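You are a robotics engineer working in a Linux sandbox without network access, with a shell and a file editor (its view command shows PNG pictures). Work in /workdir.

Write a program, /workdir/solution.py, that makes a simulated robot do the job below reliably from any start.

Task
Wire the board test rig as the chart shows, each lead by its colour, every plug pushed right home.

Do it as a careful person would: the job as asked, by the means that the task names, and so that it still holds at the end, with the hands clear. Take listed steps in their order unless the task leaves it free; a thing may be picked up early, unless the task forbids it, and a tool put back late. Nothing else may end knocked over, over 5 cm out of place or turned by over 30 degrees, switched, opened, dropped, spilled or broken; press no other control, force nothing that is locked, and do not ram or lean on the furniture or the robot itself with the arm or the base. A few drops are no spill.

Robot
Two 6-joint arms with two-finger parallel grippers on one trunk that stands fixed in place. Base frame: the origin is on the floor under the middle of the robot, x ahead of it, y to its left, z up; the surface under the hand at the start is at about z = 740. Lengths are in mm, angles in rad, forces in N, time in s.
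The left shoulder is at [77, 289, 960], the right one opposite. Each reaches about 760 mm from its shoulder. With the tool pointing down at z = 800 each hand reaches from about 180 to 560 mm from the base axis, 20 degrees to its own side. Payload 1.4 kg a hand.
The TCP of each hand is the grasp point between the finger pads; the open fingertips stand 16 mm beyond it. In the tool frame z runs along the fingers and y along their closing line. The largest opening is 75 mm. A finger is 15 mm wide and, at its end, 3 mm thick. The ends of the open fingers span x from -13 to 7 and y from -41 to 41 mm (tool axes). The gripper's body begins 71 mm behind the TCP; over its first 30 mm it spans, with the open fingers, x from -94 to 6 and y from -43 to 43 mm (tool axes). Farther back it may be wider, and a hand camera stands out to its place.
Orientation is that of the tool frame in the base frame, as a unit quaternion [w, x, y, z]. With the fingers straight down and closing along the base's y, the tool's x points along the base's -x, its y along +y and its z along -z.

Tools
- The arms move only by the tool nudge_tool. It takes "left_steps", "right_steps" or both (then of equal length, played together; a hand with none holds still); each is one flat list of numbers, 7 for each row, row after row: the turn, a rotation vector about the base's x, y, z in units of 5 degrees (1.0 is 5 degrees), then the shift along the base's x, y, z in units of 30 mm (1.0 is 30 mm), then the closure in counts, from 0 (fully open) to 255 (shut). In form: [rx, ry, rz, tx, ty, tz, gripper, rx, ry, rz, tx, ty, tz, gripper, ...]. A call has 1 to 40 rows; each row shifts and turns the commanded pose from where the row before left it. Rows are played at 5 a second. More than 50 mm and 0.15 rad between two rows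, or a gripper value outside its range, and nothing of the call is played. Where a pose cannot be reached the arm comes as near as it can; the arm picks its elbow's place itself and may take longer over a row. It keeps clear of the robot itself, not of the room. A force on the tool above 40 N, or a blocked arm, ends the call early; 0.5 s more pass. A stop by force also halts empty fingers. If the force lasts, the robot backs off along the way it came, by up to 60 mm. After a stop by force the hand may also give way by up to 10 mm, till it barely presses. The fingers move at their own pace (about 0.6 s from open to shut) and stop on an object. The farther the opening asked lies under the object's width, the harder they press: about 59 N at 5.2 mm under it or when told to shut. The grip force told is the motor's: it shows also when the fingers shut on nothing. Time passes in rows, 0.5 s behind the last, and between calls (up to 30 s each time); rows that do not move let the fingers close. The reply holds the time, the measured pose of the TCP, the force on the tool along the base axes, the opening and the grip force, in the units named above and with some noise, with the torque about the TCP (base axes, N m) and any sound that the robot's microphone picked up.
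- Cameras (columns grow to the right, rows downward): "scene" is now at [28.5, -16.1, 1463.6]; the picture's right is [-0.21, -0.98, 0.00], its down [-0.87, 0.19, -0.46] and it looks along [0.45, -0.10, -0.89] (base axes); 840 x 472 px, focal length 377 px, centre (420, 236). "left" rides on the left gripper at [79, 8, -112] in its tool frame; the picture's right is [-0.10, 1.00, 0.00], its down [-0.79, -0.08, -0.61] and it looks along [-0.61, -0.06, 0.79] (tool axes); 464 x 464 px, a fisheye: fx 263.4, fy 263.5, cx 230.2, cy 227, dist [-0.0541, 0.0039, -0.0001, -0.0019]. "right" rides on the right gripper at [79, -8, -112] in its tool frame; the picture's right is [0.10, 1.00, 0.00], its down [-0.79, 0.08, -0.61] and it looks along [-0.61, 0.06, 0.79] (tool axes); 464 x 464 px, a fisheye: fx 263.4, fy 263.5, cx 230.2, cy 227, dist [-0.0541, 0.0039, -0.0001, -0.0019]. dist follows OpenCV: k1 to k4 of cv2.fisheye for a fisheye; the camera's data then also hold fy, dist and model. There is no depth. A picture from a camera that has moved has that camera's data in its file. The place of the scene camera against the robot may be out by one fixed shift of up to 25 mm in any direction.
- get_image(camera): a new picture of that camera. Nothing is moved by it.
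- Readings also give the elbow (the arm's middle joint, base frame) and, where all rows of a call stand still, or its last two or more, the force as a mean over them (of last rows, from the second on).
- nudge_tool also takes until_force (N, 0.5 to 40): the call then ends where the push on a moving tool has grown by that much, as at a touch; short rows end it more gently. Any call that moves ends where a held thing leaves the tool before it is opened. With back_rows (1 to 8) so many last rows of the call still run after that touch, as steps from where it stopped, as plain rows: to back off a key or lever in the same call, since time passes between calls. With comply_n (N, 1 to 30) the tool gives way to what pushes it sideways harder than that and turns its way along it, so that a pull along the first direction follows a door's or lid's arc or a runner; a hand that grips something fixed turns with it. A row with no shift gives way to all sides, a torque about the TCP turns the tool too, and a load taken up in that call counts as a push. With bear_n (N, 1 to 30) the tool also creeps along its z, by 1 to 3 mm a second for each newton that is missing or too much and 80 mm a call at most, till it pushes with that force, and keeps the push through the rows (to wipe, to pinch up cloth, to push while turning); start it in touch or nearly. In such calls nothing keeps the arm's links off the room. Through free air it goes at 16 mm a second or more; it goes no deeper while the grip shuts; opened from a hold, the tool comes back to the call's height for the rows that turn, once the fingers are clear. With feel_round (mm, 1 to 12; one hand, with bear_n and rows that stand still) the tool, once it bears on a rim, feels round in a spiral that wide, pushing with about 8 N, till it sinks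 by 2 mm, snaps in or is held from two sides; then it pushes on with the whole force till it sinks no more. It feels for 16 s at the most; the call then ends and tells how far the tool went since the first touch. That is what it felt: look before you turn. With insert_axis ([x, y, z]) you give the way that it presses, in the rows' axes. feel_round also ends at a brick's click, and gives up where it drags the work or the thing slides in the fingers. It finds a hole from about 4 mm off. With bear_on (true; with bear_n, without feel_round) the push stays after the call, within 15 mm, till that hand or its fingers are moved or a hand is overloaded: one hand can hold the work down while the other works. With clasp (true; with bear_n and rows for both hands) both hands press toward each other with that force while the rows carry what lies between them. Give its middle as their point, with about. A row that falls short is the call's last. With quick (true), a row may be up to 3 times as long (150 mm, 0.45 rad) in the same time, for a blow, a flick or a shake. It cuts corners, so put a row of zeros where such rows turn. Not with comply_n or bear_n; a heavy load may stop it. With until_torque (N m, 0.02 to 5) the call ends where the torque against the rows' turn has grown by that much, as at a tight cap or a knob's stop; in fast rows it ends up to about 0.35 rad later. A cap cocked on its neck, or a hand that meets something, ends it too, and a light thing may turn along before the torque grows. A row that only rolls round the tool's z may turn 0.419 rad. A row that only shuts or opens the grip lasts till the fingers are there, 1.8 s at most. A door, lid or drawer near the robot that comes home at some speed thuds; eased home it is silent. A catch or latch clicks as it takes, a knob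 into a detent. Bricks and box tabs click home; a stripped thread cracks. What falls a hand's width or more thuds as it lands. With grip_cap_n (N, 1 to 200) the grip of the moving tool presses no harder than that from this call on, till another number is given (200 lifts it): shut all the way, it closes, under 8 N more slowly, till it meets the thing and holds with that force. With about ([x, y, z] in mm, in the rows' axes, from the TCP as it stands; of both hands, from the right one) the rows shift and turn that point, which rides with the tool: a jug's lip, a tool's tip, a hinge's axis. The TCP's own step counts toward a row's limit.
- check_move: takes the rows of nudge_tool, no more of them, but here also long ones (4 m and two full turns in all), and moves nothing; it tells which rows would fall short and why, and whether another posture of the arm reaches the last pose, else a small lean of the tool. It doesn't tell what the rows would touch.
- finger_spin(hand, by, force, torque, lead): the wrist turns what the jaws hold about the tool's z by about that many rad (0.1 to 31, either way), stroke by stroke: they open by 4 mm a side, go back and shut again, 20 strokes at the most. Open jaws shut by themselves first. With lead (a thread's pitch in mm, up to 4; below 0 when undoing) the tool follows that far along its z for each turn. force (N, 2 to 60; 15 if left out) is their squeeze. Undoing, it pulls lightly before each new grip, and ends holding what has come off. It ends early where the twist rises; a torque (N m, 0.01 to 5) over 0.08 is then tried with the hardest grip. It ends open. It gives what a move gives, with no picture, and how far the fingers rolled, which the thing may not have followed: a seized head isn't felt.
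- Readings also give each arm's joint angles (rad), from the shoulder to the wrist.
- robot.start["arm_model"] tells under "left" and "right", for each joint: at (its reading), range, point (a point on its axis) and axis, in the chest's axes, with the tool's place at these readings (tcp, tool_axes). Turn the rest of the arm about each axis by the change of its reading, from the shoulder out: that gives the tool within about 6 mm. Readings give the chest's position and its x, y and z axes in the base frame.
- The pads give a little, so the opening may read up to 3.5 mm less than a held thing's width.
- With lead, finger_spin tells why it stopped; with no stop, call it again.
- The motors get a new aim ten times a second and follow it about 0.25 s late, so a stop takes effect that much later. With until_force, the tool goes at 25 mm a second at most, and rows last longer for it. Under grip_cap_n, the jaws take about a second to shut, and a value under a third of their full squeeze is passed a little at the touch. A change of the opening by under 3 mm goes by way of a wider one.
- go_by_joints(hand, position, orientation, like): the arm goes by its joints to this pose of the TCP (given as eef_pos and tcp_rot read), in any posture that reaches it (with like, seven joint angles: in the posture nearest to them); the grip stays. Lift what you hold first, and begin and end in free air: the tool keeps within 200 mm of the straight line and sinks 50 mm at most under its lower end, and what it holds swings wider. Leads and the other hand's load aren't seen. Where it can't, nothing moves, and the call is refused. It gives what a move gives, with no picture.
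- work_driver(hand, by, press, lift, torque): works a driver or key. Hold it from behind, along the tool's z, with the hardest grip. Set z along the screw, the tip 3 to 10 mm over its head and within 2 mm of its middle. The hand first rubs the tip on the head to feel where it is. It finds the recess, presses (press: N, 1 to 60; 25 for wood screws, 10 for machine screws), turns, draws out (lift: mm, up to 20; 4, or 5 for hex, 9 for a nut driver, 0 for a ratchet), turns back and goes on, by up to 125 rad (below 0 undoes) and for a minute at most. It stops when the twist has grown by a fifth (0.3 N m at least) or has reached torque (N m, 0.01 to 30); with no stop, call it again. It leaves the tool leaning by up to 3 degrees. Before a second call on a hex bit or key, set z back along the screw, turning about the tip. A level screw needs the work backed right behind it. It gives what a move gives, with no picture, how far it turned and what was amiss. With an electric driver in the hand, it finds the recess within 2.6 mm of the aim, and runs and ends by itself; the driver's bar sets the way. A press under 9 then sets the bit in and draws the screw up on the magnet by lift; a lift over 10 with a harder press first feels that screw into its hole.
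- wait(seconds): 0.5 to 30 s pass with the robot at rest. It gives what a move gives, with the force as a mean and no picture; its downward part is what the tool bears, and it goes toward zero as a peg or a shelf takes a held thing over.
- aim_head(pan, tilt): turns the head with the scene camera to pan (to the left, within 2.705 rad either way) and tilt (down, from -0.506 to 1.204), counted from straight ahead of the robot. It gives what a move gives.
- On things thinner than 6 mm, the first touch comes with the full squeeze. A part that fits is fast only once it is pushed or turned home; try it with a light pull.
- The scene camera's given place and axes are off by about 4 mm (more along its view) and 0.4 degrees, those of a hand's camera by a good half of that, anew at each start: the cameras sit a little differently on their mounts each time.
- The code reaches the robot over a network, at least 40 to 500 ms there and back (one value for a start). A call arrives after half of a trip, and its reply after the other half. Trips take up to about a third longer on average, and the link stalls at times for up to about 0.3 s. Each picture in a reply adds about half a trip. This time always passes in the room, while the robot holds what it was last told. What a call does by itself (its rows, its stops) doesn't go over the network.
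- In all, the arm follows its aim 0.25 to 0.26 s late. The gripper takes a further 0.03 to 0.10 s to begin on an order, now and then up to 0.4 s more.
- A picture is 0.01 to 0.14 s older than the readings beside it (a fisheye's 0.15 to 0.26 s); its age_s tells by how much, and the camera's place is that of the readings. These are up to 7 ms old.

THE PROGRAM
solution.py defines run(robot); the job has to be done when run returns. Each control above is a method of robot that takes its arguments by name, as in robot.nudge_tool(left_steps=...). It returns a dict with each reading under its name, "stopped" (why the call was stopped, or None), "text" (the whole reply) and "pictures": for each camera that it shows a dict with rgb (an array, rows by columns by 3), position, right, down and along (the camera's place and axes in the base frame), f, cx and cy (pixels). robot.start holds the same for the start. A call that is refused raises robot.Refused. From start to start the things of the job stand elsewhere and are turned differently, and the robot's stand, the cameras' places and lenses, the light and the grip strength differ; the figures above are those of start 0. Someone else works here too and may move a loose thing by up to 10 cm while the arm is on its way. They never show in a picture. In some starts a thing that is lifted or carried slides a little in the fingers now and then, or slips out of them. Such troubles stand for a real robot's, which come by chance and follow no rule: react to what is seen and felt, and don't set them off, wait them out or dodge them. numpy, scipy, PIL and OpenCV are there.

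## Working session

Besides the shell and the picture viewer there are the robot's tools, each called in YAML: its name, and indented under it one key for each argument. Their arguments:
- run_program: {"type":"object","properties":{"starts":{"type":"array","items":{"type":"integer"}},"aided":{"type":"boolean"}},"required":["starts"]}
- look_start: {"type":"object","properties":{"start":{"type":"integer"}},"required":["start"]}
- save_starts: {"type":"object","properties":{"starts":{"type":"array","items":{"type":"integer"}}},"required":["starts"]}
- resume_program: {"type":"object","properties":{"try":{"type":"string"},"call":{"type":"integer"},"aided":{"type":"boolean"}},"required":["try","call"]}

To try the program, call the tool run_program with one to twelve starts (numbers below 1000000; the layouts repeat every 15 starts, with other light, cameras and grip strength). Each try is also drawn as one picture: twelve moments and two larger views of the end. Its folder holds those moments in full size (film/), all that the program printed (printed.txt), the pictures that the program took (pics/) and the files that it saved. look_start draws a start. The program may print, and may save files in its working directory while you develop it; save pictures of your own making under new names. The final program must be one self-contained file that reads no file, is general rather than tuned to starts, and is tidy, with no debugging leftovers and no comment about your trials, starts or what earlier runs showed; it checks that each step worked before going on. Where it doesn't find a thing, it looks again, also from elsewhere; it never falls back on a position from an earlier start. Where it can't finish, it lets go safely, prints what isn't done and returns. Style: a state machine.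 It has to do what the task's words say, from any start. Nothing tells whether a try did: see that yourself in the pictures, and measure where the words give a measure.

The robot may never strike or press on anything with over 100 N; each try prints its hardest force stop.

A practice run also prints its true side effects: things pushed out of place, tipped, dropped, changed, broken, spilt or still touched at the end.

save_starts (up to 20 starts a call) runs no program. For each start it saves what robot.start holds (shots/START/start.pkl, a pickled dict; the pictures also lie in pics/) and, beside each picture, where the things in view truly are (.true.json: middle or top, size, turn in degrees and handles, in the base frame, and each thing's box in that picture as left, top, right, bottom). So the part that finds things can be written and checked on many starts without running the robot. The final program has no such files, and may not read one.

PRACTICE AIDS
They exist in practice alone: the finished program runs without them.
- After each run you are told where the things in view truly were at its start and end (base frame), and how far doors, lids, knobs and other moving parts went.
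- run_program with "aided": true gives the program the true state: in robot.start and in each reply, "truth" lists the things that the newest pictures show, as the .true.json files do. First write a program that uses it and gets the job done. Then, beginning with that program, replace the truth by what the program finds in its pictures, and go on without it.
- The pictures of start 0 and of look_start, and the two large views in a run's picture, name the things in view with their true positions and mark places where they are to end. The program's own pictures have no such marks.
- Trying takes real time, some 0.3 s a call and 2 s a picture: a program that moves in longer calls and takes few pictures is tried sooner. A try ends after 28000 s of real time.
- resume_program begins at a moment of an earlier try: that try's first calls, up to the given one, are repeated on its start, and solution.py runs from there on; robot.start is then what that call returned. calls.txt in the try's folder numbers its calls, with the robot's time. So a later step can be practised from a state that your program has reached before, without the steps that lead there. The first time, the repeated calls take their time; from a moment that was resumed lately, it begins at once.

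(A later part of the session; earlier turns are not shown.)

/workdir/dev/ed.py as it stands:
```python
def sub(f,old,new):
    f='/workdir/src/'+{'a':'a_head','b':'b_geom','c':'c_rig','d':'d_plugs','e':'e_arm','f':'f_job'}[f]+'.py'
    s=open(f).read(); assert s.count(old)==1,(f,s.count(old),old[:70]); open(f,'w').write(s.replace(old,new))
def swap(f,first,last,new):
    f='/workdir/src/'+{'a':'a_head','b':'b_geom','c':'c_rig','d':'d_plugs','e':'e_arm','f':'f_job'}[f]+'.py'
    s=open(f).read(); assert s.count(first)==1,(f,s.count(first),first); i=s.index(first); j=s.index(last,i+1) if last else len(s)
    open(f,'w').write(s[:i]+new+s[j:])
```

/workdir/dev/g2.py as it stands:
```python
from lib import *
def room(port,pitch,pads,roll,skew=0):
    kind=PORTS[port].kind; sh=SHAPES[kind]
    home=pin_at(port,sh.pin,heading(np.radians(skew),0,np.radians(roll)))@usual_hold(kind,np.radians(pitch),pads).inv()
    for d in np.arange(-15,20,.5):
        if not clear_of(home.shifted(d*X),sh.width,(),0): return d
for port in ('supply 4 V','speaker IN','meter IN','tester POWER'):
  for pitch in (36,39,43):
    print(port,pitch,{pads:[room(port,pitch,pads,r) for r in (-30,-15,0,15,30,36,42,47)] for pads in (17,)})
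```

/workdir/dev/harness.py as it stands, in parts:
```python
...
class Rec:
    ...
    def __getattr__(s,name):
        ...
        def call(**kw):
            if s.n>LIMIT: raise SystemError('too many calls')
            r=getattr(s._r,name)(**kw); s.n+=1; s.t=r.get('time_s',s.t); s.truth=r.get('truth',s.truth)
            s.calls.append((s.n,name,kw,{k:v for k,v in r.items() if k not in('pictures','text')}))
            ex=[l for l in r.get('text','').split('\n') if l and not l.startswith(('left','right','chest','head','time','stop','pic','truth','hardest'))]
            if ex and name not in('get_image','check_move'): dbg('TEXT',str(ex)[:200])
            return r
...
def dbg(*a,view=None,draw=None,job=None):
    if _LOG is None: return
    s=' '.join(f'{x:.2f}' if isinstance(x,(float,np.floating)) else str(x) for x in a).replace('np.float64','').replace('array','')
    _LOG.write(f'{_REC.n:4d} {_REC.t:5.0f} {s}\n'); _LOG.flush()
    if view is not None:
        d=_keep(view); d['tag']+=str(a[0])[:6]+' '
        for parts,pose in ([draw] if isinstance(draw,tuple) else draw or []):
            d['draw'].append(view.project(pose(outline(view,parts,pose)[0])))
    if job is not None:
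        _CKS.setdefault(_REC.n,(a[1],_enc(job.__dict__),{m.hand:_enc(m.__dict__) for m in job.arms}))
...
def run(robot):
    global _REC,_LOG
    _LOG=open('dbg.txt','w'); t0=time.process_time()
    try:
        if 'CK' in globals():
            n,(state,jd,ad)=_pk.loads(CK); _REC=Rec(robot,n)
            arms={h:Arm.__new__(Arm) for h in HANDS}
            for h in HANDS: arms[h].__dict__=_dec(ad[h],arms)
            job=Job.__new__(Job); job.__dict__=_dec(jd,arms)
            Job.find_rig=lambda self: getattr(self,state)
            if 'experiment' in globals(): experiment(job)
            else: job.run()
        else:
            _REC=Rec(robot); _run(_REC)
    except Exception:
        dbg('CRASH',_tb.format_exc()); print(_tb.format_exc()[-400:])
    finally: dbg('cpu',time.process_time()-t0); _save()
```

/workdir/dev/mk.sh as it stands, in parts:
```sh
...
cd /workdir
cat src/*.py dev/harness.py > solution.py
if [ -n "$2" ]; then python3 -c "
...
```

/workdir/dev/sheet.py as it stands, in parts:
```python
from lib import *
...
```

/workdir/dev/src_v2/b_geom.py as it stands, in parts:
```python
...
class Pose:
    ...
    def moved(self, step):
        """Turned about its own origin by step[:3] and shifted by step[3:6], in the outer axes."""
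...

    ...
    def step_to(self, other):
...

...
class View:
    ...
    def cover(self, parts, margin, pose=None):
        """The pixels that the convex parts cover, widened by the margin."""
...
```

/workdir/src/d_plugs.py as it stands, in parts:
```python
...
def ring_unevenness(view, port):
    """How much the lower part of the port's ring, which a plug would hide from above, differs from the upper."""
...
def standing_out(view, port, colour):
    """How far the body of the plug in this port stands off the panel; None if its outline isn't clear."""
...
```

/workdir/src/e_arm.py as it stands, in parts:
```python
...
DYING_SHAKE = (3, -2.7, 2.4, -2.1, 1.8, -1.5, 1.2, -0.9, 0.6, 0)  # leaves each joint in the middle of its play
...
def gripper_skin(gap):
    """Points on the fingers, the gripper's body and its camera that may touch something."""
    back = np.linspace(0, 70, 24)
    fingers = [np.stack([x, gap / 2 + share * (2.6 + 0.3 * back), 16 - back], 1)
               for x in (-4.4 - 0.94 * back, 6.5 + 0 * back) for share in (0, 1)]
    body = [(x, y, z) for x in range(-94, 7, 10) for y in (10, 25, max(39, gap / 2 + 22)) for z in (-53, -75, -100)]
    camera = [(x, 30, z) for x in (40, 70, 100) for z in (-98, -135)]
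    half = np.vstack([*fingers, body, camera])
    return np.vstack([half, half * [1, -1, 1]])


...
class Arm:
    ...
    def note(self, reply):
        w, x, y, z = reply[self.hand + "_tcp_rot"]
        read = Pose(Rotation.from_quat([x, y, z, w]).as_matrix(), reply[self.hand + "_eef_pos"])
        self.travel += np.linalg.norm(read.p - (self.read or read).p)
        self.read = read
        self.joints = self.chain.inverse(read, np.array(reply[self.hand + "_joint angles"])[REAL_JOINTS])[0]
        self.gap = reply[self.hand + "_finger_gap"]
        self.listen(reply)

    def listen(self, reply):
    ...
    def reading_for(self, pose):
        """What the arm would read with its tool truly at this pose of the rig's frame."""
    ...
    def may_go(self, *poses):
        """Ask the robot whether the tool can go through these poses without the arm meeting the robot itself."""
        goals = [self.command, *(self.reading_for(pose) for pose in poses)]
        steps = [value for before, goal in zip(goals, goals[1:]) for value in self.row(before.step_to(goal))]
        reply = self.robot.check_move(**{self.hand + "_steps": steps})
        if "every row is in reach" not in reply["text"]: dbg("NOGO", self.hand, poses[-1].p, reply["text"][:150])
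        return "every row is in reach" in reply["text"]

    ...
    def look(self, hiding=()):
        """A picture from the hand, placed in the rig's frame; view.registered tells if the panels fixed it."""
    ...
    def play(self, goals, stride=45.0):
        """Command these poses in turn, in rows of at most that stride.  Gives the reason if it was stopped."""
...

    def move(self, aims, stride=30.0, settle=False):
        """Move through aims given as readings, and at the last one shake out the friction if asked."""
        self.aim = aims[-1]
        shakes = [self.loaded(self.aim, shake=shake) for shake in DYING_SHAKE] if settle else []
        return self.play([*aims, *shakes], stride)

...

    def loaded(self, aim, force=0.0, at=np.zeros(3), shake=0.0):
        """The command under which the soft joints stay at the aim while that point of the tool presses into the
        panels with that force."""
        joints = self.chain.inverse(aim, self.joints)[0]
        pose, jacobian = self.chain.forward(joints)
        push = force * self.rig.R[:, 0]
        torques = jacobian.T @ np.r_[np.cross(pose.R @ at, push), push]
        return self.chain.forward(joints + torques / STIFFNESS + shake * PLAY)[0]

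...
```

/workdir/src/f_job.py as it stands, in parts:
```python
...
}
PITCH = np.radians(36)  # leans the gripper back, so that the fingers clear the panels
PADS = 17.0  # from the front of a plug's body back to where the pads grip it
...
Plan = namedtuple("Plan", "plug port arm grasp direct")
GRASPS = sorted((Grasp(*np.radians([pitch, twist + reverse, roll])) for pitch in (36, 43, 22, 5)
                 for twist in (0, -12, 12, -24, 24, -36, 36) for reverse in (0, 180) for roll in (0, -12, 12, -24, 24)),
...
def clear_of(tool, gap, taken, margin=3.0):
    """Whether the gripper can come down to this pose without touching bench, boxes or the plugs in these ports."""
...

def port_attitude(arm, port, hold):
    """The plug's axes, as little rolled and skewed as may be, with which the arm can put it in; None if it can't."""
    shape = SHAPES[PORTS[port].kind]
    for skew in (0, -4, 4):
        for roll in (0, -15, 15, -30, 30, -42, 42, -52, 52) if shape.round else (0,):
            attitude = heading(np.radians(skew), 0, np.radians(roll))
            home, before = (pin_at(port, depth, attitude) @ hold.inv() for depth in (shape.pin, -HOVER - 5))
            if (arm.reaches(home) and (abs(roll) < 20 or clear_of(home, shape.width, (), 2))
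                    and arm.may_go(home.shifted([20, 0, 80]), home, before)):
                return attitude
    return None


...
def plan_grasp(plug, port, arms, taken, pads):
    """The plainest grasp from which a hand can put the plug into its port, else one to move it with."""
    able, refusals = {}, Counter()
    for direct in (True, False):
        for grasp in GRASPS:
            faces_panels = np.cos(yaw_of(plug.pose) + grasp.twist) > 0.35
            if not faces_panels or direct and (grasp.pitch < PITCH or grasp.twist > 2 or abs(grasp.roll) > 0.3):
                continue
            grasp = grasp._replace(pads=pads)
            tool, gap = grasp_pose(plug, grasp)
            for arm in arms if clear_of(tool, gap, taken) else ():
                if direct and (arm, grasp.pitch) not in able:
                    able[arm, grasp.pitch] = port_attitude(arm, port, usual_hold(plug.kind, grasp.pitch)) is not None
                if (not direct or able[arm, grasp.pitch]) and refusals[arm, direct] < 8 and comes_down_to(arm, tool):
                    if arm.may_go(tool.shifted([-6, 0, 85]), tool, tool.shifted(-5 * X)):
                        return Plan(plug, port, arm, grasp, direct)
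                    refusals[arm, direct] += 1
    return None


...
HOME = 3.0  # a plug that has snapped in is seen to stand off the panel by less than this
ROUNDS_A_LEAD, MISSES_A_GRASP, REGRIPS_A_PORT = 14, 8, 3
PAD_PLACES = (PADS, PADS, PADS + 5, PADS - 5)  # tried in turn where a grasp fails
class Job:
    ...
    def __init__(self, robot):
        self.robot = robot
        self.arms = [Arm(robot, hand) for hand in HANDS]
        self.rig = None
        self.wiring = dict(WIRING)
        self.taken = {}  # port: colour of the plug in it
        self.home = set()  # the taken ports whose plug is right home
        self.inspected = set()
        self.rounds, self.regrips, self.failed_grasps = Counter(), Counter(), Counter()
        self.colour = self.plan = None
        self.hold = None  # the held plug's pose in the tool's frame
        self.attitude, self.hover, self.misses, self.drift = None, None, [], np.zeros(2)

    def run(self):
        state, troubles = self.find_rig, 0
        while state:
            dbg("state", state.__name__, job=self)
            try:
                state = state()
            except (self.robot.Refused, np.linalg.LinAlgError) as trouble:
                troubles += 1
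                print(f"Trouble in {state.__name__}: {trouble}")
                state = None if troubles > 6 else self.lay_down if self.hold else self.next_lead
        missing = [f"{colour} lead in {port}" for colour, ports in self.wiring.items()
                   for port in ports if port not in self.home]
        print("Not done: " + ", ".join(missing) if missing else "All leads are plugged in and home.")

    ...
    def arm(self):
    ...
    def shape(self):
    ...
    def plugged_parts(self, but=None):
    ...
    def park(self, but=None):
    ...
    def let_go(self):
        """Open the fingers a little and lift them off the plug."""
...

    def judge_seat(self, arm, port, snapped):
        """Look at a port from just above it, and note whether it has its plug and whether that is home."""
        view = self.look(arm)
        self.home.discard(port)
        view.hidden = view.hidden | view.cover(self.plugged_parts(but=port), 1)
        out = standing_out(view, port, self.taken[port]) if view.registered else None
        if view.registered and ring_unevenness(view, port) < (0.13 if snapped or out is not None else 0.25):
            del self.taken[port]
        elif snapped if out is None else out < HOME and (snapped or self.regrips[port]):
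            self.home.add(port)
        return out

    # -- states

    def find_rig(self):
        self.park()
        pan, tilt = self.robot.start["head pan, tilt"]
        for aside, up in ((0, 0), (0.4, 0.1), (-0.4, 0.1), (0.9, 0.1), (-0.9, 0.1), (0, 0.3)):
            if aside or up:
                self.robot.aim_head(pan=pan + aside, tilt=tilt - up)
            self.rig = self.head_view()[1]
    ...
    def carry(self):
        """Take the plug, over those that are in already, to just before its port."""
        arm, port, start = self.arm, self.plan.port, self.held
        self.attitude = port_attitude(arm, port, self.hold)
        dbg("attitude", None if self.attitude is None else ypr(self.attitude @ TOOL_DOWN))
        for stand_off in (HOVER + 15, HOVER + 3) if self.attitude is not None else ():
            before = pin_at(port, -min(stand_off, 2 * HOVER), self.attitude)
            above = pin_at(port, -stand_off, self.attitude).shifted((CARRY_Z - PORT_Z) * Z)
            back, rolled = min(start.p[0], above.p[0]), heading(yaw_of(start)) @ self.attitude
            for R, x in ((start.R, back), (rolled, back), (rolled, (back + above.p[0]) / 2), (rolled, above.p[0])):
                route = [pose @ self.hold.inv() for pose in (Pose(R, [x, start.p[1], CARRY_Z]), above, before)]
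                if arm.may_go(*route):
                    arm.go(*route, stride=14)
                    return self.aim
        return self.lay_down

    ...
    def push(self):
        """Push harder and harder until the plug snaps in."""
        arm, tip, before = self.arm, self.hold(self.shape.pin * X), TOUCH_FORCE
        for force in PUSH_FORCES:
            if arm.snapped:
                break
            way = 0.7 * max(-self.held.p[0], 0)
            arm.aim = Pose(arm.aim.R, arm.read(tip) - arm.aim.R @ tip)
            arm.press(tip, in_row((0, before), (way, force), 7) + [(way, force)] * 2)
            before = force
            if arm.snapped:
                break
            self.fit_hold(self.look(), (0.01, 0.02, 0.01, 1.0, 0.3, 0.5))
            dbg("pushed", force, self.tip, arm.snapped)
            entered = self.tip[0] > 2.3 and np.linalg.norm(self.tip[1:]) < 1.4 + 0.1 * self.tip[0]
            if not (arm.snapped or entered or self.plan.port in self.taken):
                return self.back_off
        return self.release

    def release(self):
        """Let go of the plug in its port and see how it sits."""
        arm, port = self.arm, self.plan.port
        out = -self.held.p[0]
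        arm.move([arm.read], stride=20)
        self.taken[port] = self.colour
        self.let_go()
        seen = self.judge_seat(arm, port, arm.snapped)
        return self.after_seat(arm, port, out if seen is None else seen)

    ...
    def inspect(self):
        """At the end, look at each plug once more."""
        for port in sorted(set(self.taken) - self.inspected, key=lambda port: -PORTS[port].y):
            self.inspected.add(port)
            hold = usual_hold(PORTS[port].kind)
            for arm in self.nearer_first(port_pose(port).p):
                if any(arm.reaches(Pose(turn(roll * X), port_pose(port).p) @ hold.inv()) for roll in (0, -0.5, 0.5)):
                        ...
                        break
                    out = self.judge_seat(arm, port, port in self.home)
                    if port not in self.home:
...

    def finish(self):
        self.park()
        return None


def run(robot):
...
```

```bash
cd /workdir/dev; python3 - <<'E'
from ed import *
sub('e','for y in (10, 25, max(39, gap / 2 + 22))','for y in (10, 25, 43)')
sub('f','PITCH = np.radians(36)','PITCH = np.radians(39)')
sub('f','for pitch in (36, 43, 22, 5)','for pitch in (39, 44, 34, 22, 5)')
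sub('f','direct and (grasp.pitch < PITCH or','direct and (grasp.pitch < 0.55 or')
sub('f','def port_attitude(arm, port, hold):','def port_attitude(arm, port, hold, margin=3.0):')
sub('f','(0, -15, 15, -30, 30, -42, 42, -52, 52)','(0, -15, 15, -30, 30, -37, 37, -44, 44)')
sub('f','clear_of(home, shape.width, (), 2))','clear_of(home, shape.width, (), margin))')
sub('f','self.attitude = port_attitude(arm, port, self.hold)','self.attitude = port_attitude(arm, port, self.hold, 0.0)')
# snaps
sub('e','''        if "every row is in reach" not in reply["text"]: dbg''','''        self.listen(reply)
        if "every row is in reach" not in reply["text"]: dbg''')
sub('f','''        self.home = set()  # the taken ports whose plug is right home
''','''        self.latched = set()  # the taken ports whose plug was heard to snap in
        self.home = set()  # the latched ports whose plug is seen to be right home
''')
swap('f','    def judge_seat','    # -- states','''    def judge_seat(self, arm, port):
        """Look at a port from just above it, and note whether it has its plug and whether that is home."""
        view = self.look(arm)
        self.home.discard(port)
        view.hidden = view.hidden | view.cover(self.plugged_parts(but=port), 1)
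        out = standing_out(view, port, self.taken[port]) if view.registered else None
        if view.registered and ring_unevenness(view, port) < (0.13 if port in self.latched or out is not None else 0.25):
            del self.taken[port]
            self.latched.discard(port)
        elif port in self.latched and (out is None or out < HOME):
            self.home.add(port)
        return out

''')
sub('f','''        seen = self.judge_seat(arm, port, arm.snapped)
''','''        if arm.snapped:
            self.latched.add(port)
        seen = self.judge_seat(arm, port)
''')
sub('f','out = self.judge_seat(arm, port, port in self.home)','out = self.judge_seat(arm, port)')
E
python3 g2.py | sed 's/np.float64//g;s/[()]//g'; grep -n -B8 -A12 "STOPPED" ../runs/021_start10/dbg.txt | cut -c1-190 | sed -n 1,45p
```

```text
supply 4 V 36 {17: [3.0, 5.0, 6.0, 5.5, 4.5, 3.5, 2.5, -15.0]}
supply 4 V 39 {17: [6.0, 7.5, 8.0, 8.0, 8.0, 7.0, 6.0, -6.5]}
supply 4 V 43 {17: [11.0, 11.0, 11.0, 11.0, 11.0, 11.0, 11.0, 0.0]}
speaker IN 36 {17: [4.5, 5.0, 6.0, 5.0, 4.5, 5.0, 4.5, 5.0]}
speaker IN 39 {17: [7.0, 7.5, 8.0, 7.5, 7.0, 7.5, 7.0, 7.5]}
speaker IN 43 {17: [11.0, 11.0, 11.0, 11.0, 11.0, 11.0, 11.0, 11.0]}
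meter IN 36 {17: [3.0, 6.5, 7.0, 6.5, 4.5, 3.5, 2.5, 3.0]}
meter IN 39 {17: [6.0, 8.5, 8.5, 8.5, 7.5, 7.0, 6.0, 6.0]}
meter IN 43 {17: [11.0, 11.0, 11.0, 11.0, 11.0, 11.0, 11.0, 11.0]}
tester POWER 36 {17: [7.5, 8.0, 8.5, 7.5, 6.5, 5.5, 4.5, 3.0]}
tester POWER 39 {17: [9.0, 9.5, 9.5, 9.0, 8.5, 8.0, 7.0, 6.0]}
tester POWER 43 {17: [11.0, 11.0, 11.0, 11.0, 11.0, 11.0, 11.0, 11.0]}
29-  39    22 attitude [ 0. -0.  0.]
30-  41    27 state aim
31-  42    27 hold [ 0.   -0.09  0.21 -0.02  0.   -0.02] 0.73 wide [-0.16  0.02 -0.05] 0.73
32-  50    39 off [ 0.18 -0.39 -0.02] 0.70
33-  50    39 state touch
34-  52    44 tip [ 4.93 -0.01 -0.  ] aim [0. 0.]
35-  52    44 state push
36-  53    47 TEXT ['heard: snap']
37:  53    47 STOPPED left stopped in row 9 (left hand): the arm was blocked; the commanded pose is now the measured one
38-  53    47 state release
39-  57    51 seat supply 4 V [ 0.76 -0.14  0.01] share 1.00
40-  57    51 ring supply 4 V 1.00
41-  57    51 state next_lead
42-  57    51 state survey
43-  60    54 plugs red [barrel [-154.   98.] -74 0.63]
44-  62    54 state calibrate
45-  62    54 state sight
46-  65    57 plugs red [barrel [-152.   96.] -74 0.86]
47-  67    57 track [-152.21   96.24    5.96] [-73.32   0.05   0.04] share 1.00
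48-  67    57 state straddle
49-  67    57 plan left meter IN [36. 12.  0.] 17.00 True
50-  69    60 track [-152.42   96.19    5.75] [-73.4   -0.28   0.08] share 0.98
51:  72    65 STOPPED left stopped in row 3 (left hand): the force on the tool passed its limit at 40 N (the readings are from after the 
52-  73    65 track [-152.06   96.26    5.64] [-73.11   0.1    0.14] share 0.95
53-  73    65 down 0.85 -0.82 0.77 False
54-  73    65 state grip
55-  74    66 gap 10.60
56-  75    66 hold [ 0.01 -0.15 -0.01  0.35 -0.38  0.18] 0.49 wide [-5.59  0.16  2.29] 0.76
57-  78    68 hold [-0.   -0.34 -0.15  0.03 -0.04  0.07] 0.71 wide [-3.01  0.63  0.16] 0.78
58-  78    68 state carry
59-  79    68 attitude [ 0. -0.  0.]
60-  81    71 state aim
61-  82    71 hold [-0.    0.06 -0.34 -0.08  0.07 -0.25] 0.71 wide [ 7.11  0.88 -0.58] 0.73
62-  88    80 off [ 0.73 -0.24  0.2 ] 0.70
63-  88    80 state touch
64-  90    86 tip [ 4.73 -0.02  0.38] aim [0. 0.]
65-  90    86 state push
66-  91    89 TEXT ['heard: snap']
67:  91    89 STOPPED left stopped in row 9 (left hand): the arm was blocked; the commanded pose is now the measured one
68-  91    89 state release
69-  95    92 seat meter IN [ 0.82 -0.15  0.01] share 1.00
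70-  95    92 ring meter IN 1.08
71-  95    92 state next_lead
72-  95    92 state survey
73-  98    96 plugs yellow [jack [ -66. -122.] 27 0.53] [jack [ -42. -174.] 25 0.50]
```

```bash
cd /workdir/dev; grep -n "settle" ../src/e_arm.py ../src/f_job.py | cut -c1-120; python3 - <<'E'
from ed import *
swap('e','    def move(self, aims','    def loaded','''    def move(self, aims, stride=30.0):
        """Move through aims given as readings."""
        self.aim = aims[-1]
        return self.play(aims, stride)

    def go(self, *poses, stride=30.0):
        """Move the tool through true poses of the rig's frame."""
        return self.move([self.reading_for(pose) for pose in poses], stride)

    def creep(self, pose, gain=1.0):
        """A short, exact move to a true pose: change the aim by what the tool is off, and shake out the friction."""
        start, step = self.aim, gain * (self.rig @ self.pose).step_to(self.rig @ pose)
        self.aim = start.moved(step)
        return self.play([self.loaded(start.moved(min((k + 1) / 5, 1) * step), shake=shake)
                          for k, shake in enumerate(DYING_SHAKE)], stride=12.0)

''')
swap('f','    def run(self):','        missing = ','''    def run(self):
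        state, troubles = self.find_rig, 0
        while state:
            dbg("state", state.__name__, job=self)
            try:
                state = state()
            except Exception as trouble:
                dbg("CRASH", _tb.format_exc())
                troubles += 1
                print(f"Trouble in {state.__name__}: {trouble}")
                state = self.recover if troubles <= TROUBLES else self.finish if troubles == TROUBLES + 1 else None
''')
sub('f','ROUNDS_A_LEAD, MISSES_A_GRASP, REGRIPS_A_PORT = 14, 8, 3','ROUNDS_A_LEAD, MISSES_A_GRASP, REGRIPS_A_PORT, TROUBLES = 14, 8, 3, 8')
sub('f','''    def finish(self):
        self.park()
''','''    def recover(self):
        """After a refused call or a failed reckoning, free the hand and go on."""
        return self.find_rig if self.rig is None else self.lay_down if self.hold else self.next_lead

    def finish(self):
        if self.hold:
            self.let_go()
        self.park()
''')
s=open('harness.py').read().replace("raise SystemError('too many calls')","raise KeyboardInterrupt('too many calls')").replace("    except Exception:\n        dbg('CRASH'","    except (Exception,KeyboardInterrupt):\n        dbg('CRASH'")
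open('harness.py','w').write(s)
E
cd ..; dev/mk.sh
```

```text
../src/e_arm.py:241:    def move(self, aims, stride=30.0, settle=False):
../src/e_arm.py:244:        shakes = [self.loaded(self.aim, shake=shake) for shake in DYING_SHAKE] if settle else []
../src/e_arm.py:247:    def go(self, *poses, stride=30.0, settle=False):
../src/e_arm.py:249:        return self.move([self.reading_for(pose) for pose in poses], stride, settle)
../src/e_arm.py:257:        return self.move([self.aim_for(pose, gain)], stride=12.0, settle=True)
```

run_program:
  starts: [7,11,12,13,14]
  aided: true

```text
start 7: the program ran to its end; ended at 328 s after 751 calls; force stops 0; side effects: none; picture: runs/023_start7/film.png
truly, at the start (base frame, mm): red lead middle [275.0, 345.0, 743.0]; red plug middle [297.0, 436.0, 746.0], turned -31.0 degrees; red plug middle [345.0, 407.0, 746.0], turned -31.0 degrees; black lead middle [290.0, 204.0, 743.0]; black plug middle [328.0, 290.0, 746.0], turned -41.0 degrees; black plug middle [370.0, 253.0, 746.0], turned -41.0 degrees; blue lead middle [429.0, 136.0, 742.0]; blue plug middle [450.0, 227.0, 744.0], turned -30.0 degrees; blue plug middle [498.0, 198.0, 744.0], turned -30.0 degrees; yellow lead middle [599.0, 30.0, 743.0]; yellow plug middle [623.0, 122.0, 745.0], turned -32.0 degrees; yellow plug middle [670.0, 93.0, 745.0], turned -32.0 degrees
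truly, at the end (base frame, mm): red lead middle [259.0, 375.0, 751.0]; red plug middle [255.0, 467.0, 746.0], turned -17.0 degrees; red plug middle [335.0, 442.0, 770.0], turned -45.0 degrees; black lead middle [290.0, 204.0, 743.0]; black plug middle [328.0, 290.0, 746.0], turned -41.0 degrees; black plug middle [370.0, 253.0, 746.0], turned -41.0 degrees; blue lead middle [429.0, 136.0, 742.0]; blue plug middle [450.0, 227.0, 744.0], turned -30.0 degrees; blue plug middle [498.0, 198.0, 744.0], turned -30.0 degrees; yellow lead middle [599.0, 30.0, 743.0]; yellow plug middle [623.0, 122.0, 745.0], turned -32.0 degrees; yellow plug middle [670.0, 93.0, 745.0], turned -32.0 degrees
e
    return self.play(aims, stride)
           ~~~~~~~~~^^^^^^^^^^^^^^
  File "solution.py", line 826, in play
    reply = self.robot.nudge_tool(**{self.hand + "_steps": sum(rows[first:first + 40], [])})
  File "solution.py", line 1514, in call
    if s.n>LIMIT: raise KeyboardInterrupt('too many calls')
                  ^^^^^^^^^^^^^^^^^^^^^^^^^^^^^^^^^^^^^^^^^
KeyboardInterrupt: too many calls

start 11: the program ran to its end; ended at 580 s after 501 calls; force stops 0; side effects: none; picture: runs/023_start11/film.png
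truly, at the start (base frame, mm): red lead middle [360.0, 196.0, 743.0]; red plug middle [452.0, 214.0, 746.0], turned -96.0 degrees; red plug middle [446.0, 159.0, 746.0], turned -96.0 degrees; black lead middle [361.0, 86.0, 743.0]; black plug middle [450.0, 115.0, 746.0], turned -89.0 degrees; black plug middle [451.0, 59.0, 746.0], turned -89.0 degrees; blue lead middle [370.0, -8.0, 742.0]; blue plug middle [462.0, 12.0, 744.0], turned -95.0 degrees; blue plug middle [455.0, -44.0, 744.0], turned -95.0 degrees; yellow lead middle [301.0, -110.0, 743.0]; yellow plug middle [383.0, -63.0, 745.0], turned -77.0 degrees; yellow plug middle [396.0, -117.0, 745.0], turned -77.0 degrees
truly, at the end (base frame, mm): red lead middle [413.0, 263.0, 759.0]; red plug middle [501.0, 300.0, 770.0], turned -90.0 degrees; red plug middle [501.0, 225.0, 771.0], turned -91.0 degrees; black lead middle [423.0, 83.0, 761.0]; black plug middle [501.0, 175.0, 770.0], turned -90.0 degrees; black plug middle [498.0, -11.0, 770.0], turned -94.0 degrees; blue lead middle [476.0, -12.0, 780.0]; blue plug middle [500.0, 56.0, 770.0], turned -87.0 degrees; blue plug middle [499.0, -58.0, 770.0], turned -91.0 degrees; yellow lead middle [414.0, -194.0, 757.0]; yellow plug middle [503.0, -151.0, 770.0], turned -89.0 degrees; yellow plug middle [503.0, -235.0, 770.0], turned -90.0 degrees; orange back cover middle [416.0, -450.0, 768.0], turned -90.0 degrees; burnt port board middle [365.0, -590.0, 756.0], turned -90.0 degrees; rugged phone middle [435.0, -450.0, 759.0], turned -90.0 degrees; board rest middle [365.0, -590.0, 746.0], turned -90.0 degrees
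Not done: black lead in tester POWER

start 12: the program ran to its end; ended at 408 s after 374 calls; force stops 0; side effects: none; picture: runs/023_start12/film.png
truly, at the start (base frame, mm): red lead middle [342.0, 159.0, 743.0]; red plug middle [435.0, 173.0, 746.0], turned -99.0 degrees; red plug middle [426.0, 118.0, 746.0], turned -99.0 degrees; black lead middle [275.0, 36.0, 743.0]; black plug middle [363.0, 69.0, 746.0], turned -87.0 degrees; black plug middle [365.0, 12.0, 746.0], turned -88.0 degrees; blue lead middle [380.0, 47.0, 742.0]; blue plug middle [472.0, 64.0, 744.0], turned -98.0 degrees; blue plug middle [463.0, 8.0, 744.0], turned -98.0 degrees; yellow lead middle [366.0, -133.0, 743.0]; yellow plug middle [459.0, -114.0, 745.0], turned -95.0 degrees; yellow plug middle [454.0, -169.0, 745.0], turned -95.0 degrees
truly, at the end (base frame, mm): red lead middle [413.0, 213.0, 758.0]; red plug middle [501.0, 250.0, 770.0], turned -90.0 degrees; red plug middle [501.0, 175.0, 770.0], turned -91.0 degrees; black lead middle [426.0, 32.0, 760.0]; black plug middle [501.0, 125.0, 770.0], turned -89.0 degrees; black plug middle [501.0, -62.0, 771.0], turned -91.0 degrees; blue lead middle [415.0, -50.0, 759.0]; blue plug middle [500.0, 7.0, 770.0], turned -90.0 degrees; blue plug middle [499.0, -108.0, 770.0], turned -90.0 degrees; yellow lead middle [414.0, -243.0, 757.0]; yellow plug middle [503.0, -200.0, 770.0], turned -90.0 degrees; yellow plug middle [503.0, -285.0, 770.0], turned -90.0 degrees; orange back cover middle [416.0, -500.0, 768.0], turned -90.0 degrees; rugged phone middle [435.0, -500.0, 759.0], turned -90.0 degrees; burnt port board middle [365.0, -640.0, 756.0], turned -90.0 degrees; board rest middle [365.0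, -640.0, 746.0], turned -90.0 degrees
All leads are plugged in and home.

start 13: the program ran to its end; ended at 372 s after 341 calls; force stops 0; side effects: none; picture: runs/023_start13/film.png
truly, at the start (base frame, mm): red lead middle [309.0, 114.0, 743.0]; red plug middle [392.0, 157.0, 746.0], turned -80.0 degrees; red plug middle [402.0, 102.0, 746.0], turned -80.0 degrees; black lead middle [295.0, -2.0, 743.0]; black plug middle [385.0, 21.0, 746.0], turned -93.0 degrees; black plug middle [383.0, -35.0, 746.0], turned -93.0 degrees; blue lead middle [368.0, -141.0, 742.0]; blue plug middle [443.0, -84.0, 744.0], turned -70.0 degrees; blue plug middle [460.0, -137.0, 744.0], turned -70.0 degrees; yellow lead middle [323.0, -298.0, 743.0]; yellow plug middle [403.0, -245.0, 745.0], turned -73.0 degrees; yellow plug middle [419.0, -299.0, 745.0], turned -73.0 degrees; orange back cover middle [416.0, -550.0, 768.0], turned -90.0 degrees; rugged phone middle [435.0, -550.0, 759.0], turned -90.0 degrees
truly, at the end (base frame, mm): red lead middle [413.0, 163.0, 758.0]; red plug middle [501.0, 200.0, 770.0], turned -90.0 degrees; red plug middle [501.0, 125.0, 771.0], turned -91.0 degrees; black lead middle [425.0, -20.0, 762.0]; black plug middle [501.0, 74.0, 771.0], turned -89.0 degrees; black plug middle [500.0, -112.0, 770.0], turned -91.0 degrees; blue lead middle [415.0, -100.0, 757.0]; blue plug middle [500.0, -43.0, 770.0], turned -90.0 degrees; blue plug middle [499.0, -158.0, 770.0], turned -90.0 degrees; yellow lead middle [414.0, -292.0, 757.0]; yellow plug middle [503.0, -250.0, 770.0], turned -90.0 degrees; yellow plug middle [503.0, -335.0, 770.0], turned -90.0 degrees; orange back cover middle [416.0, -550.0, 768.0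], turned -90.0 degrees; rugged phone middle [435.0, -550.0, 759.0], turned -90.0 degrees; burnt port board middle [365.0, -690.0, 756.0], turned -90.0 degrees; board rest middle [365.0, -690.0, 746.0], turned -90.0 degrees
All leads are plugged in and home.

start 14: the program ran to its end; ended at 584 s after 355 calls; force stops 0; side effects: none; picture: runs/023_start14/film.png
truly, at the start (base frame, mm): red lead middle [371.0, 209.0, 743.0]; red plug middle [464.0, 220.0, 746.0], turned -101.0 degrees; red plug middle [454.0, 165.0, 746.0], turned -101.0 degrees; black lead middle [291.0, 11.0, 743.0]; black plug middle [364.0, 70.0, 746.0], turned -68.0 degrees; black plug middle [385.0, 18.0, 746.0], turned -68.0 degrees; blue lead middle [369.0, -184.0, 742.0]; blue plug middle [438.0, -122.0, 744.0], turned -68.0 degrees; blue plug middle [462.0, -174.0, 744.0], turned -65.0 degrees; yellow lead middle [311.0, -208.0, 745.0]; yellow plug middle [405.0, -185.0, 746.0], turned -90.0 degrees; yellow plug middle [399.0, -237.0, 745.0], turned -89.0 degrees; orange back cover middle [416.0, -500.0, 768.0], turned -90.0 degrees
truly, at the end (base frame, mm): red lead middle [413.0, 213.0, 759.0]; red plug middle [501.0, 250.0, 770.0], turned -90.0 degrees; red plug middle [501.0, 175.0, 771.0], turned -91.0 degrees; black lead middle [425.0, 31.0, 762.0]; black plug middle [501.0, 125.0, 771.0], turned -90.0 degrees; black plug middle [501.0, -62.0, 770.0], turned -90.0 degrees; blue lead middle [416.0, -54.0, 757.0]; blue plug middle [500.0, 7.0, 770.0], turned -90.0 degrees; blue plug middle [499.0, -108.0, 770.0], turned -90.0 degrees; yellow lead middle [414.0, -243.0, 757.0]; yellow plug middle [503.0, -200.0, 770.0], turned -90.0 degrees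; yellow plug middle [503.0, -285.0, 770.0], turned -90.0 degrees; orange back cover middle [416.0, -500.0, 768.0], turned -90.0 degrees; rugged phone middle [435.0, -500.0, 759.0], turned -90.0 degrees; burnt port board middle [365.0, -640.0, 756.0], turned -90.0 degrees; board rest middle [365.0, -640.0, 746.0], turned -90.0 degrees
All leads are plugged in and home.
```

```bash
cd /workdir; python3 dev/sum.py 023; grep -v "NOGO\| state " runs/023_start7/dbg.txt | cut -c1-150 | head -50; grep NOGO runs/023_start7/dbg.txt | head -24 | cut -c1-200
```

```text
023:7 x57 OOR@67 cal? cal? x cal? x16 | 98 L:4V[39,0,0] x21 att[4,0,37] x4 OOR@137 OOR@139 x24 att[] LAY_DOWN@164 x122 | 307 L:IN[39,0,0] * x119 | 466 L:4V[39,12,0] INDIRECT LAY_DOWN@477 x117 | 608 L:4V[39,0,0] INDIRECT LAY_DOWN@619 x118 | 751 L:4V[39,0,0] INDIRECT CRASH@751 || 751 calls 312s 
023:11 cal? cal? | 21 L:4V[39,0,0] * | 55 L:IN[39,0,0] * | 92 R:IN[39,0,0] * | 128 R:AUDIO[39,-12,0] * | 166 L:PHONE[39,0,0] * | 208 R:DATA[39,0,0] * | 248 L:POWER[39,0,0] slid@256 slid@263 slid@271 p slid@273 p p | 289 L:OUT[39,0,0] * SCAN@320 SCAN@335 SCAN@350 SCAN@365 SCAN@375 SCAN@390 SCAN@405 SCAN@420 SCAN@435 SCAN@450 SCAN@465 || 501 calls 580s 
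023:12 cal? | 18 L:4V[39,0,0] * | 56 L:IN[39,0,0] * cal? | 100 R:IN[39,0,0] p * | 142 R:AUDIO[39,0,0] * | 180 R:DATA[39,0,0] * | 220 L:PHONE[39,0,0] * | 262 L:OUT[39,0,0] * x6 | 308 L:POWER[39,12,0] d d * || 374 calls 408s 
023:13 | 14 L:4V[39,0,0] * | 48 L:IN[39,0,0] * | 93 R:AUDIO[39,0,0] * | 135 R:IN[39,0,0] * | 173 R:PHONE[39,0,0] * | 207 R:DATA[39,0,0] * | 241 R:POWER[39,0,0] slid@256 * x | 282 R:OUT[39,0,0] * || 341 calls 372s 
023:14 | 15 L:4V[39,0,0] * | 55 L:IN[39,0,0] * | 94 R:IN[39,0,0] * | 134 R:AUDIO[39,0,0] m * | 184 R:PHONE[39,0,0] * | 226 R:DATA[39,12,0] * | 268 R:POWER[39,0,0] slid@283 * | 304 L:OUT[39,-12,0] * || 355 calls 583s 
   5     7 plugs red [barrel [-31. 195.] 14 0.69] [barrel [-17. 140.] 12 0.68]
  67    25 STOPPED left left hand out of reach, approached as far as the arm can
  70    26 calibrate left [ 2.43 -2.8  -2.6 ] 0.71
  73    28 calibrate left [-1.87 -1.03  4.54] 0.53
  77    30 calibrate left [ 2.31 -2.77 -1.91] 0.62
  80    32 jump [-0.41  4.32  1.31]
  80    32 plugs red [barrel [-19. 140.] 14 0.88] [barrel [-32. 195.] 14 0.87]
  98    32 track [-31.57 194.66   6.01] [13.06  0.49  0.01] share 1.00
  98    32 plan left supply 4 V [39.  0.  0.] 17.00 True
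 100    40 track [-31.54 194.82   6.03] [13.69  1.26  0.01] share 1.00
 104    46 track [-31.51 194.74   6.18] [13.54  1.24  0.01] share 0.98
 104    46 down 0.16 -0.06 1.08 False
 105    48 gap 10.30
 106    48 hold [-0.01  0.25  3.6  -0.64 -1.14 -0.04] 0.49 wide [17.06 -1.2  -1.33] 0.41
 109    50 hold [-0.01  0.04  0.07 -0.06 -0.28  0.04] 0.55 wide [ 0.3  -1.61  0.48] 0.64
 131    50 attitude [ 4. -0. 37.]
 137    60 STOPPED left left hand out of reach, approached as far as the arm can
 138    60 hold [-0.    0.5  -0.3  -0.03 -0.12 -0.04] 0.63 wide [ 2.23 -1.64  0.04] 0.69
 139    62 STOPPED left left hand out of reach, approached as far as the arm can
 140    62 off [-0.4  -2.51 13.97] 1
 164    62 attitude None
 169    62 lay [-37.88 250.     6.  ] 30.00
 177    83 plugs red [barrel [-37. 250.] 25 0.69] [barrel [-18. 139.] -9 0.68]
 244   102 calibrate left [ 2.42 -2.79 -2.69] 0.89
 247   104 plugs red [barrel [-20. 139.] -9 0.88] [barrel [-37. 249.] 25 0.87]
 307   104 track [-19.5  139.16   6.06] [-8.05  0.77  0.03] share 1.00
 307   104 plan left meter IN [39.  0.  0.] 17.00 True
 309   122 track [-19.48 139.28   6.07] [-8.31  0.91  0.07] share 0.98
 313   129 track [-19.46 139.32   5.88] [-7.93  1.31  0.16] share 0.84
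 313   129 down 0.70 1.01 1.21 False
 314   130 gap 10.60
 315   130 hold [-0.    0.58  0.56  1.23 -0.36  0.44] 0.60 wide [ 1.84 -0.58  0.75] 0.70
 318   132 hold [-0.    0.06 -0.24  0.03  0.03  0.05] 0.65 wide [ 0.32 -0.04  0.01] 0.69
 319   132 attitude [ 0. -0.  0.]
 322   136 hold [ 0.01 -0.1  -0.06 -0.01  0.08 -0.05] 0.73 wide [-0.19 -0.11 -0.01] 0.75
 332   152 off [-0.33  0.16 -0.58] 0.70
 334   158 tip [ 5.37 -0.07 -0.17] aim [0. 0.]
 335   160 TEXT ['heard: snap']
 339   166 seat meter IN [-0.6  -0.07  0.01] share 0.98
 339   166 ring meter IN 1.07
 342   170 plugs red [barrel [-36. 248.] 14 0.71]
 406   189 plugs red [barrel [-37. 247.] 14 0.87]
 466   189 track [-36.56 247.52   6.07] [14.47  1.09  0.04] share 1.00
 466   189 plan left supply 4 V [39. 12.  0.] 17.00 False
 468   207 track [-36.66 247.79   5.92] [14.66  0.86  0.04] share 1.00
 472   214 track [-36.65 247.77   5.83] [14.3   0.91  0.07] share 0.98
 472   214 down -0.01 0.12 1.15 False
 473   215 gap 10.60
 474   215 hold [ 0.    0.51  0.95  0.23 -0.03  0.07] 0.62 wide [ 1.13 -0.52  0.13] 0.69
 477   218 hold [ 0.01  0.24  0.09  0.    0.07 -0.01] 0.67 wide [ 0.39  0.08 -0.07] 0.72
   6     7 NOGO left [-47.   243.    41.32] left hand would fall short: row 2, 3 (row 2: the arm would meet the robot's body; short by 49.0 mm and 0.0 rad; no clear posture reaches the last pose
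   7     7 NOGO left [-47.   245.93  40.94] left hand would fall short: row 2, 3 (row 2: the arm would meet the robot's body; short by 58.0 mm and 0.0 rad; no clear posture reaches the last pose
   8     7 NOGO left [-47.   240.07  40.94] left hand would fall short: row 2, 3 (row 2: the arm would meet the robot's body; short by 42.0 mm and 0.0 rad; no clear posture reaches the last pose
   9     7 NOGO left [-47.   248.66  39.81] left hand would fall short: row 2, 3 (row 2: the arm would meet the robot's body; short by 67.0 mm and 0.0 rad; no clear posture reaches the last pose
  10     7 NOGO left [-47.   237.34  39.81] left hand would fall short: row 3 (row 3: the arm would meet the robot's body; short by 21.0 mm and 0.0 rad; no clear posture reaches the last pose fr
  11     7 NOGO left [-47.   249.82  39.04] left hand would fall short: row 2, 3 (row 2: the arm would meet the robot's body; short by 72.0 mm and 0.0 rad; no clear posture reaches the last pose
  12     7 NOGO left [-47.   236.18  39.04] left hand would fall short: row 3 (row 3: the arm would meet the robot's body; short by 16.0 mm and 0.0 rad; no clear posture reaches the last pose fr
  13     7 NOGO left [-46.91 245.44  41.32] left hand would fall short: row 2, 3 (row 2: the arm would meet the robot's body; short by 50.0 mm and 0.0 rad; no clear posture reaches the last pose
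  14     7 NOGO left [-46.71 248.37  40.94] left hand would fall short: row 2, 3 (row 2: the arm would meet the robot's body; short by 58.0 mm and 0.0 rad; no clear posture reaches the last pose
  15     7 NOGO left [-47.12 242.52  40.94] left hand would fall short: row 2, 3 (row 2: the arm would meet the robot's body; short by 48.0 mm and 0.0 rad; no clear posture reaches the last pose
  16     7 NOGO left [-47.31 239.79  39.81] left hand would fall short: row 2, 3 (row 2: the arm would meet the robot's body; short by 43.0 mm and 0.0 rad; no clear posture reaches the last pose
  17     7 NOGO left [-47.39 238.64  39.04] left hand would fall short: row 2, 3 (row 2: the arm would meet the robot's body; short by 30.0 mm and 0.0 rad; no clear posture reaches the last pose
  18     7 NOGO left [-46.91 240.56  41.32] left hand would fall short: row 2, 3 (row 2: the arm would meet the robot's body; short by 46.0 mm and 0.0 rad; no clear posture reaches the last pose
  19     7 NOGO left [-47.12 243.48  40.94] left hand would fall short: row 2, 3 (row 2: the arm would meet the robot's body; short by 56.0 mm and 0.0 rad; no clear posture reaches the last pose
  20     7 NOGO left [-46.71 237.63  40.94] left hand would fall short: row 3 (row 3: the arm would meet the robot's body; short by 21.0 mm and 0.0 rad; no clear posture reaches the last pose fr
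  21     7 NOGO left [-47.31 246.21  39.81] left hand would fall short: row 2, 3 (row 2: the arm would meet the robot's body; short by 65.0 mm and 0.0 rad; no clear posture reaches the last pose
  22     7 NOGO left [-46.52 234.91  39.81] left hand would fall short: row 3 (row 3: the arm would meet the robot's body; short by 7.0 mm and 0.0 rad; no clear posture reaches the last pose fro
  23     7 NOGO left [-47.39 247.36  39.04] left hand would fall short: row 2, 3 (row 2: the arm would meet the robot's body; short by 71.0 mm and 0.0 rad; no clear posture reaches the last pose
  24     7 NOGO left [-47.46 248.41  38.15] left hand would fall short: row 2, 3 (row 2: the arm would meet the robot's body; short by 77.0 mm and 0.0 rad; no clear posture reaches the last pose
  25     7 NOGO left [-47.  243.   41.7] left hand would fall short: row 2, 3 (row 2: the arm would meet the robot's body; short by 35.0 mm and 0.0 rad; no clear posture reaches the last pose
  26     7 NOGO left [-47.   246.03  41.3 ] left hand would fall short: row 2, 3 (row 2: the arm would meet the robot's body; short by 46.0 mm and 0.0 rad; no clear posture reaches the last pose
  27     7 NOGO left [-47.   239.97  41.3 ] left hand would fall short: row 2, 3 (row 2: the arm would meet the robot's body; short by 25.0 mm and 0.0 rad; no clear posture reaches the last pose
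  28     7 NOGO left [-46.91 245.44  41.7 ] left hand would fall short: row 2, 3 (row 2: the arm would meet the robot's body; short by 39.0 mm and 0.0 rad; no clear posture reaches the last pose
  29     7 NOGO left [-46.7  248.46  41.3 ] left hand would fall short: row 2, 3 (row 2: the arm would meet the robot's body; short by 45.0 mm and 0.0 rad; no clear posture reaches the last pose
```

View /workdir/runs/023_start11/film.png

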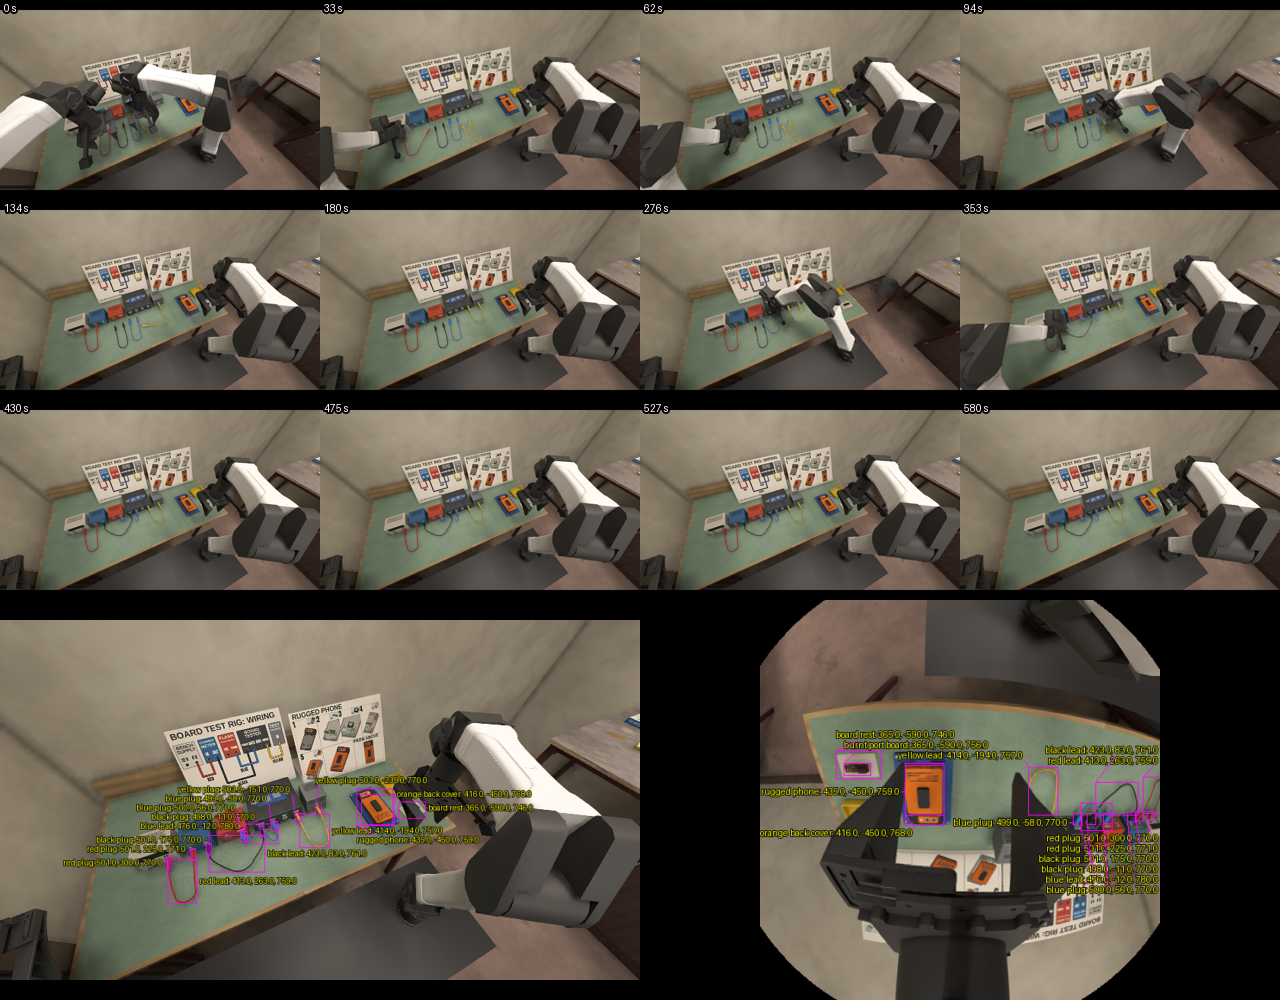

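```bash
cd /workdir; awk '$1>=240 && $1<=325' runs/023_start11/dbg.txt | grep -v NOGO | cut -c1-150; cd dev; python3 sheet.py 023_start11 f 248-290 | tail -1
```

```text
 241   281 plugs black [barrel [-55.  56.] 0 0.72] [barrel [ -16. -237.] 168 0.52]
 243   281 state calibrate
 243   281 state sight
 246   285 plugs black [barrel [-48.  58.] 0 0.80] [barrel [-48.   2.] 0 0.78]
 248   285 track [-48.64   2.36   5.93] [1.07 0.67 0.  ] share 0.95
 248   285 state straddle
 248   285 plan left tester POWER [39.  0.  0.] 17.00 True
 250   288 track [-48.84   1.88   6.04] [0.15 3.36 0.1 ] share 0.93
 254   294 track [-48.7    1.95   5.59] [0.66 2.46 0.11] share 0.59
 254   294 down 0.33 0.16 1.29 False
 254   294 state grip
 255   296 gap 10.50
 256   296 hold [-0.    0.64  0.57  0.9   0.08  0.2 ] 0.55 wide [9.1  1.33 3.84] 0.75
 259   298 hold [0.   0.43 0.01 0.08 0.01 0.15] 0.60 wide [-4.41  0.33  2.59] 0.65
 259   298 state carry
 260   298 attitude [ 0. -0.  0.]
 262   301 state aim
 263   301 hold [ 0.   -0.16 -0.03 -0.02  0.04 -0.1 ] 0.25 wide [15.77 -1.11 -0.56] 0.55
 267   307 off [ 0.65 -0.44 -0.6 ] 0.80
 267   307 state touch
 269   313 tip [5.79 0.12 0.13] aim [0. 0.]
 269   313 state push
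 271   316 hold [-0.01 -0.1  -0.16  0.04  0.19 -0.15] 0.19 wide [ 5.66 -0.27  3.26] 0.83
 271   316 pushed 13.00 [ 8.63 -0.08  0.12] False
 272   319 STOPPED left stopped in row 9 (left hand): the arm was blocked; the commanded pose is now the measured one
 273   319 hold [-0.   -0.22 -0.18 -0.08  0.13 -0.18] 0.30 wide [9.57 0.93 5.71] 0.75
 273   319 pushed 17.00 [8.3  0.09 0.04] False
 275   322 jump [-6.41 -0.58 -2.65]
 275   322 hold [-0.   -0.17 -0.16 -0.45  0.26 -0.75] 0.57 wide [-0.57  1.17 -1.87] 0.67
 275   322 pushed 22.00 [ 9.07  0.08 -0.59] False
 275   322 state release
 279   328 seat tester POWER [-1.47 -0.03  0.  ] share 0.41
 279   328 ring tester POWER 0.16
 279   328 state next_lead
 279   328 state survey
 282   333 plugs black [barrel [-54.  61.] 31 0.71] [barrel [ -15. -237.] 168 0.53]
 284   333 state calibrate
 284   333 state sight
 287   337 plugs black [barrel [-49.  62.] 34 0.80]
 289   337 track [-50.46  62.02   5.9 ] [34.44  1.28  0.06] share 0.98
 289   337 state straddle
 289   337 plan left meter OUT [39.  0.  0.] 17.00 True
 291   340 track [-50.31  62.18   6.25] [34.18  3.71  0.03] share 0.74
 295   346 track [-50.28  62.37   5.99] [34.96  3.16 -0.02] share 0.80
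 295   346 down 0.22 1.16 1.43 False
 295   346 state grip
 296   347 gap 10.50
 297   347 hold [-0.    0.86 -0.05  0.29 -0.34 -0.03] 1.00 wide [ 3.86 -0.68 -0.39] 1.00
 300   349 hold [-0.    0.53 -0.03  0.06  0.06  0.01] 0.68 wide [ 2.16  0.76 -0.74] 0.80
 300   349 state carry
 301   349 attitude [ 0. -0.  0.]
 303   353 state aim
 304   353 hold [ 0.01  0.51  0.13  0.02  0.06 -0.09] 0.81 wide [ 2.03  0.46 -0.57] 0.84
 310   362 off [ 0.85 -0.76 -0.55] 0.70
 310   362 state touch
 312   367 tip [ 6.11 -0.06  0.28] aim [0. 0.]
 312   367 state push
 313   370 TEXT ['heard: snap']
 313   370 state release
 317   374 seat meter OUT [ 1.33 -0.07  0.  ] share 0.88
 317   374 ring meter OUT 0.37
 317   374 state next_lead
 317   374 state survey
 320   379 state scan
 323   383 plugs black
```

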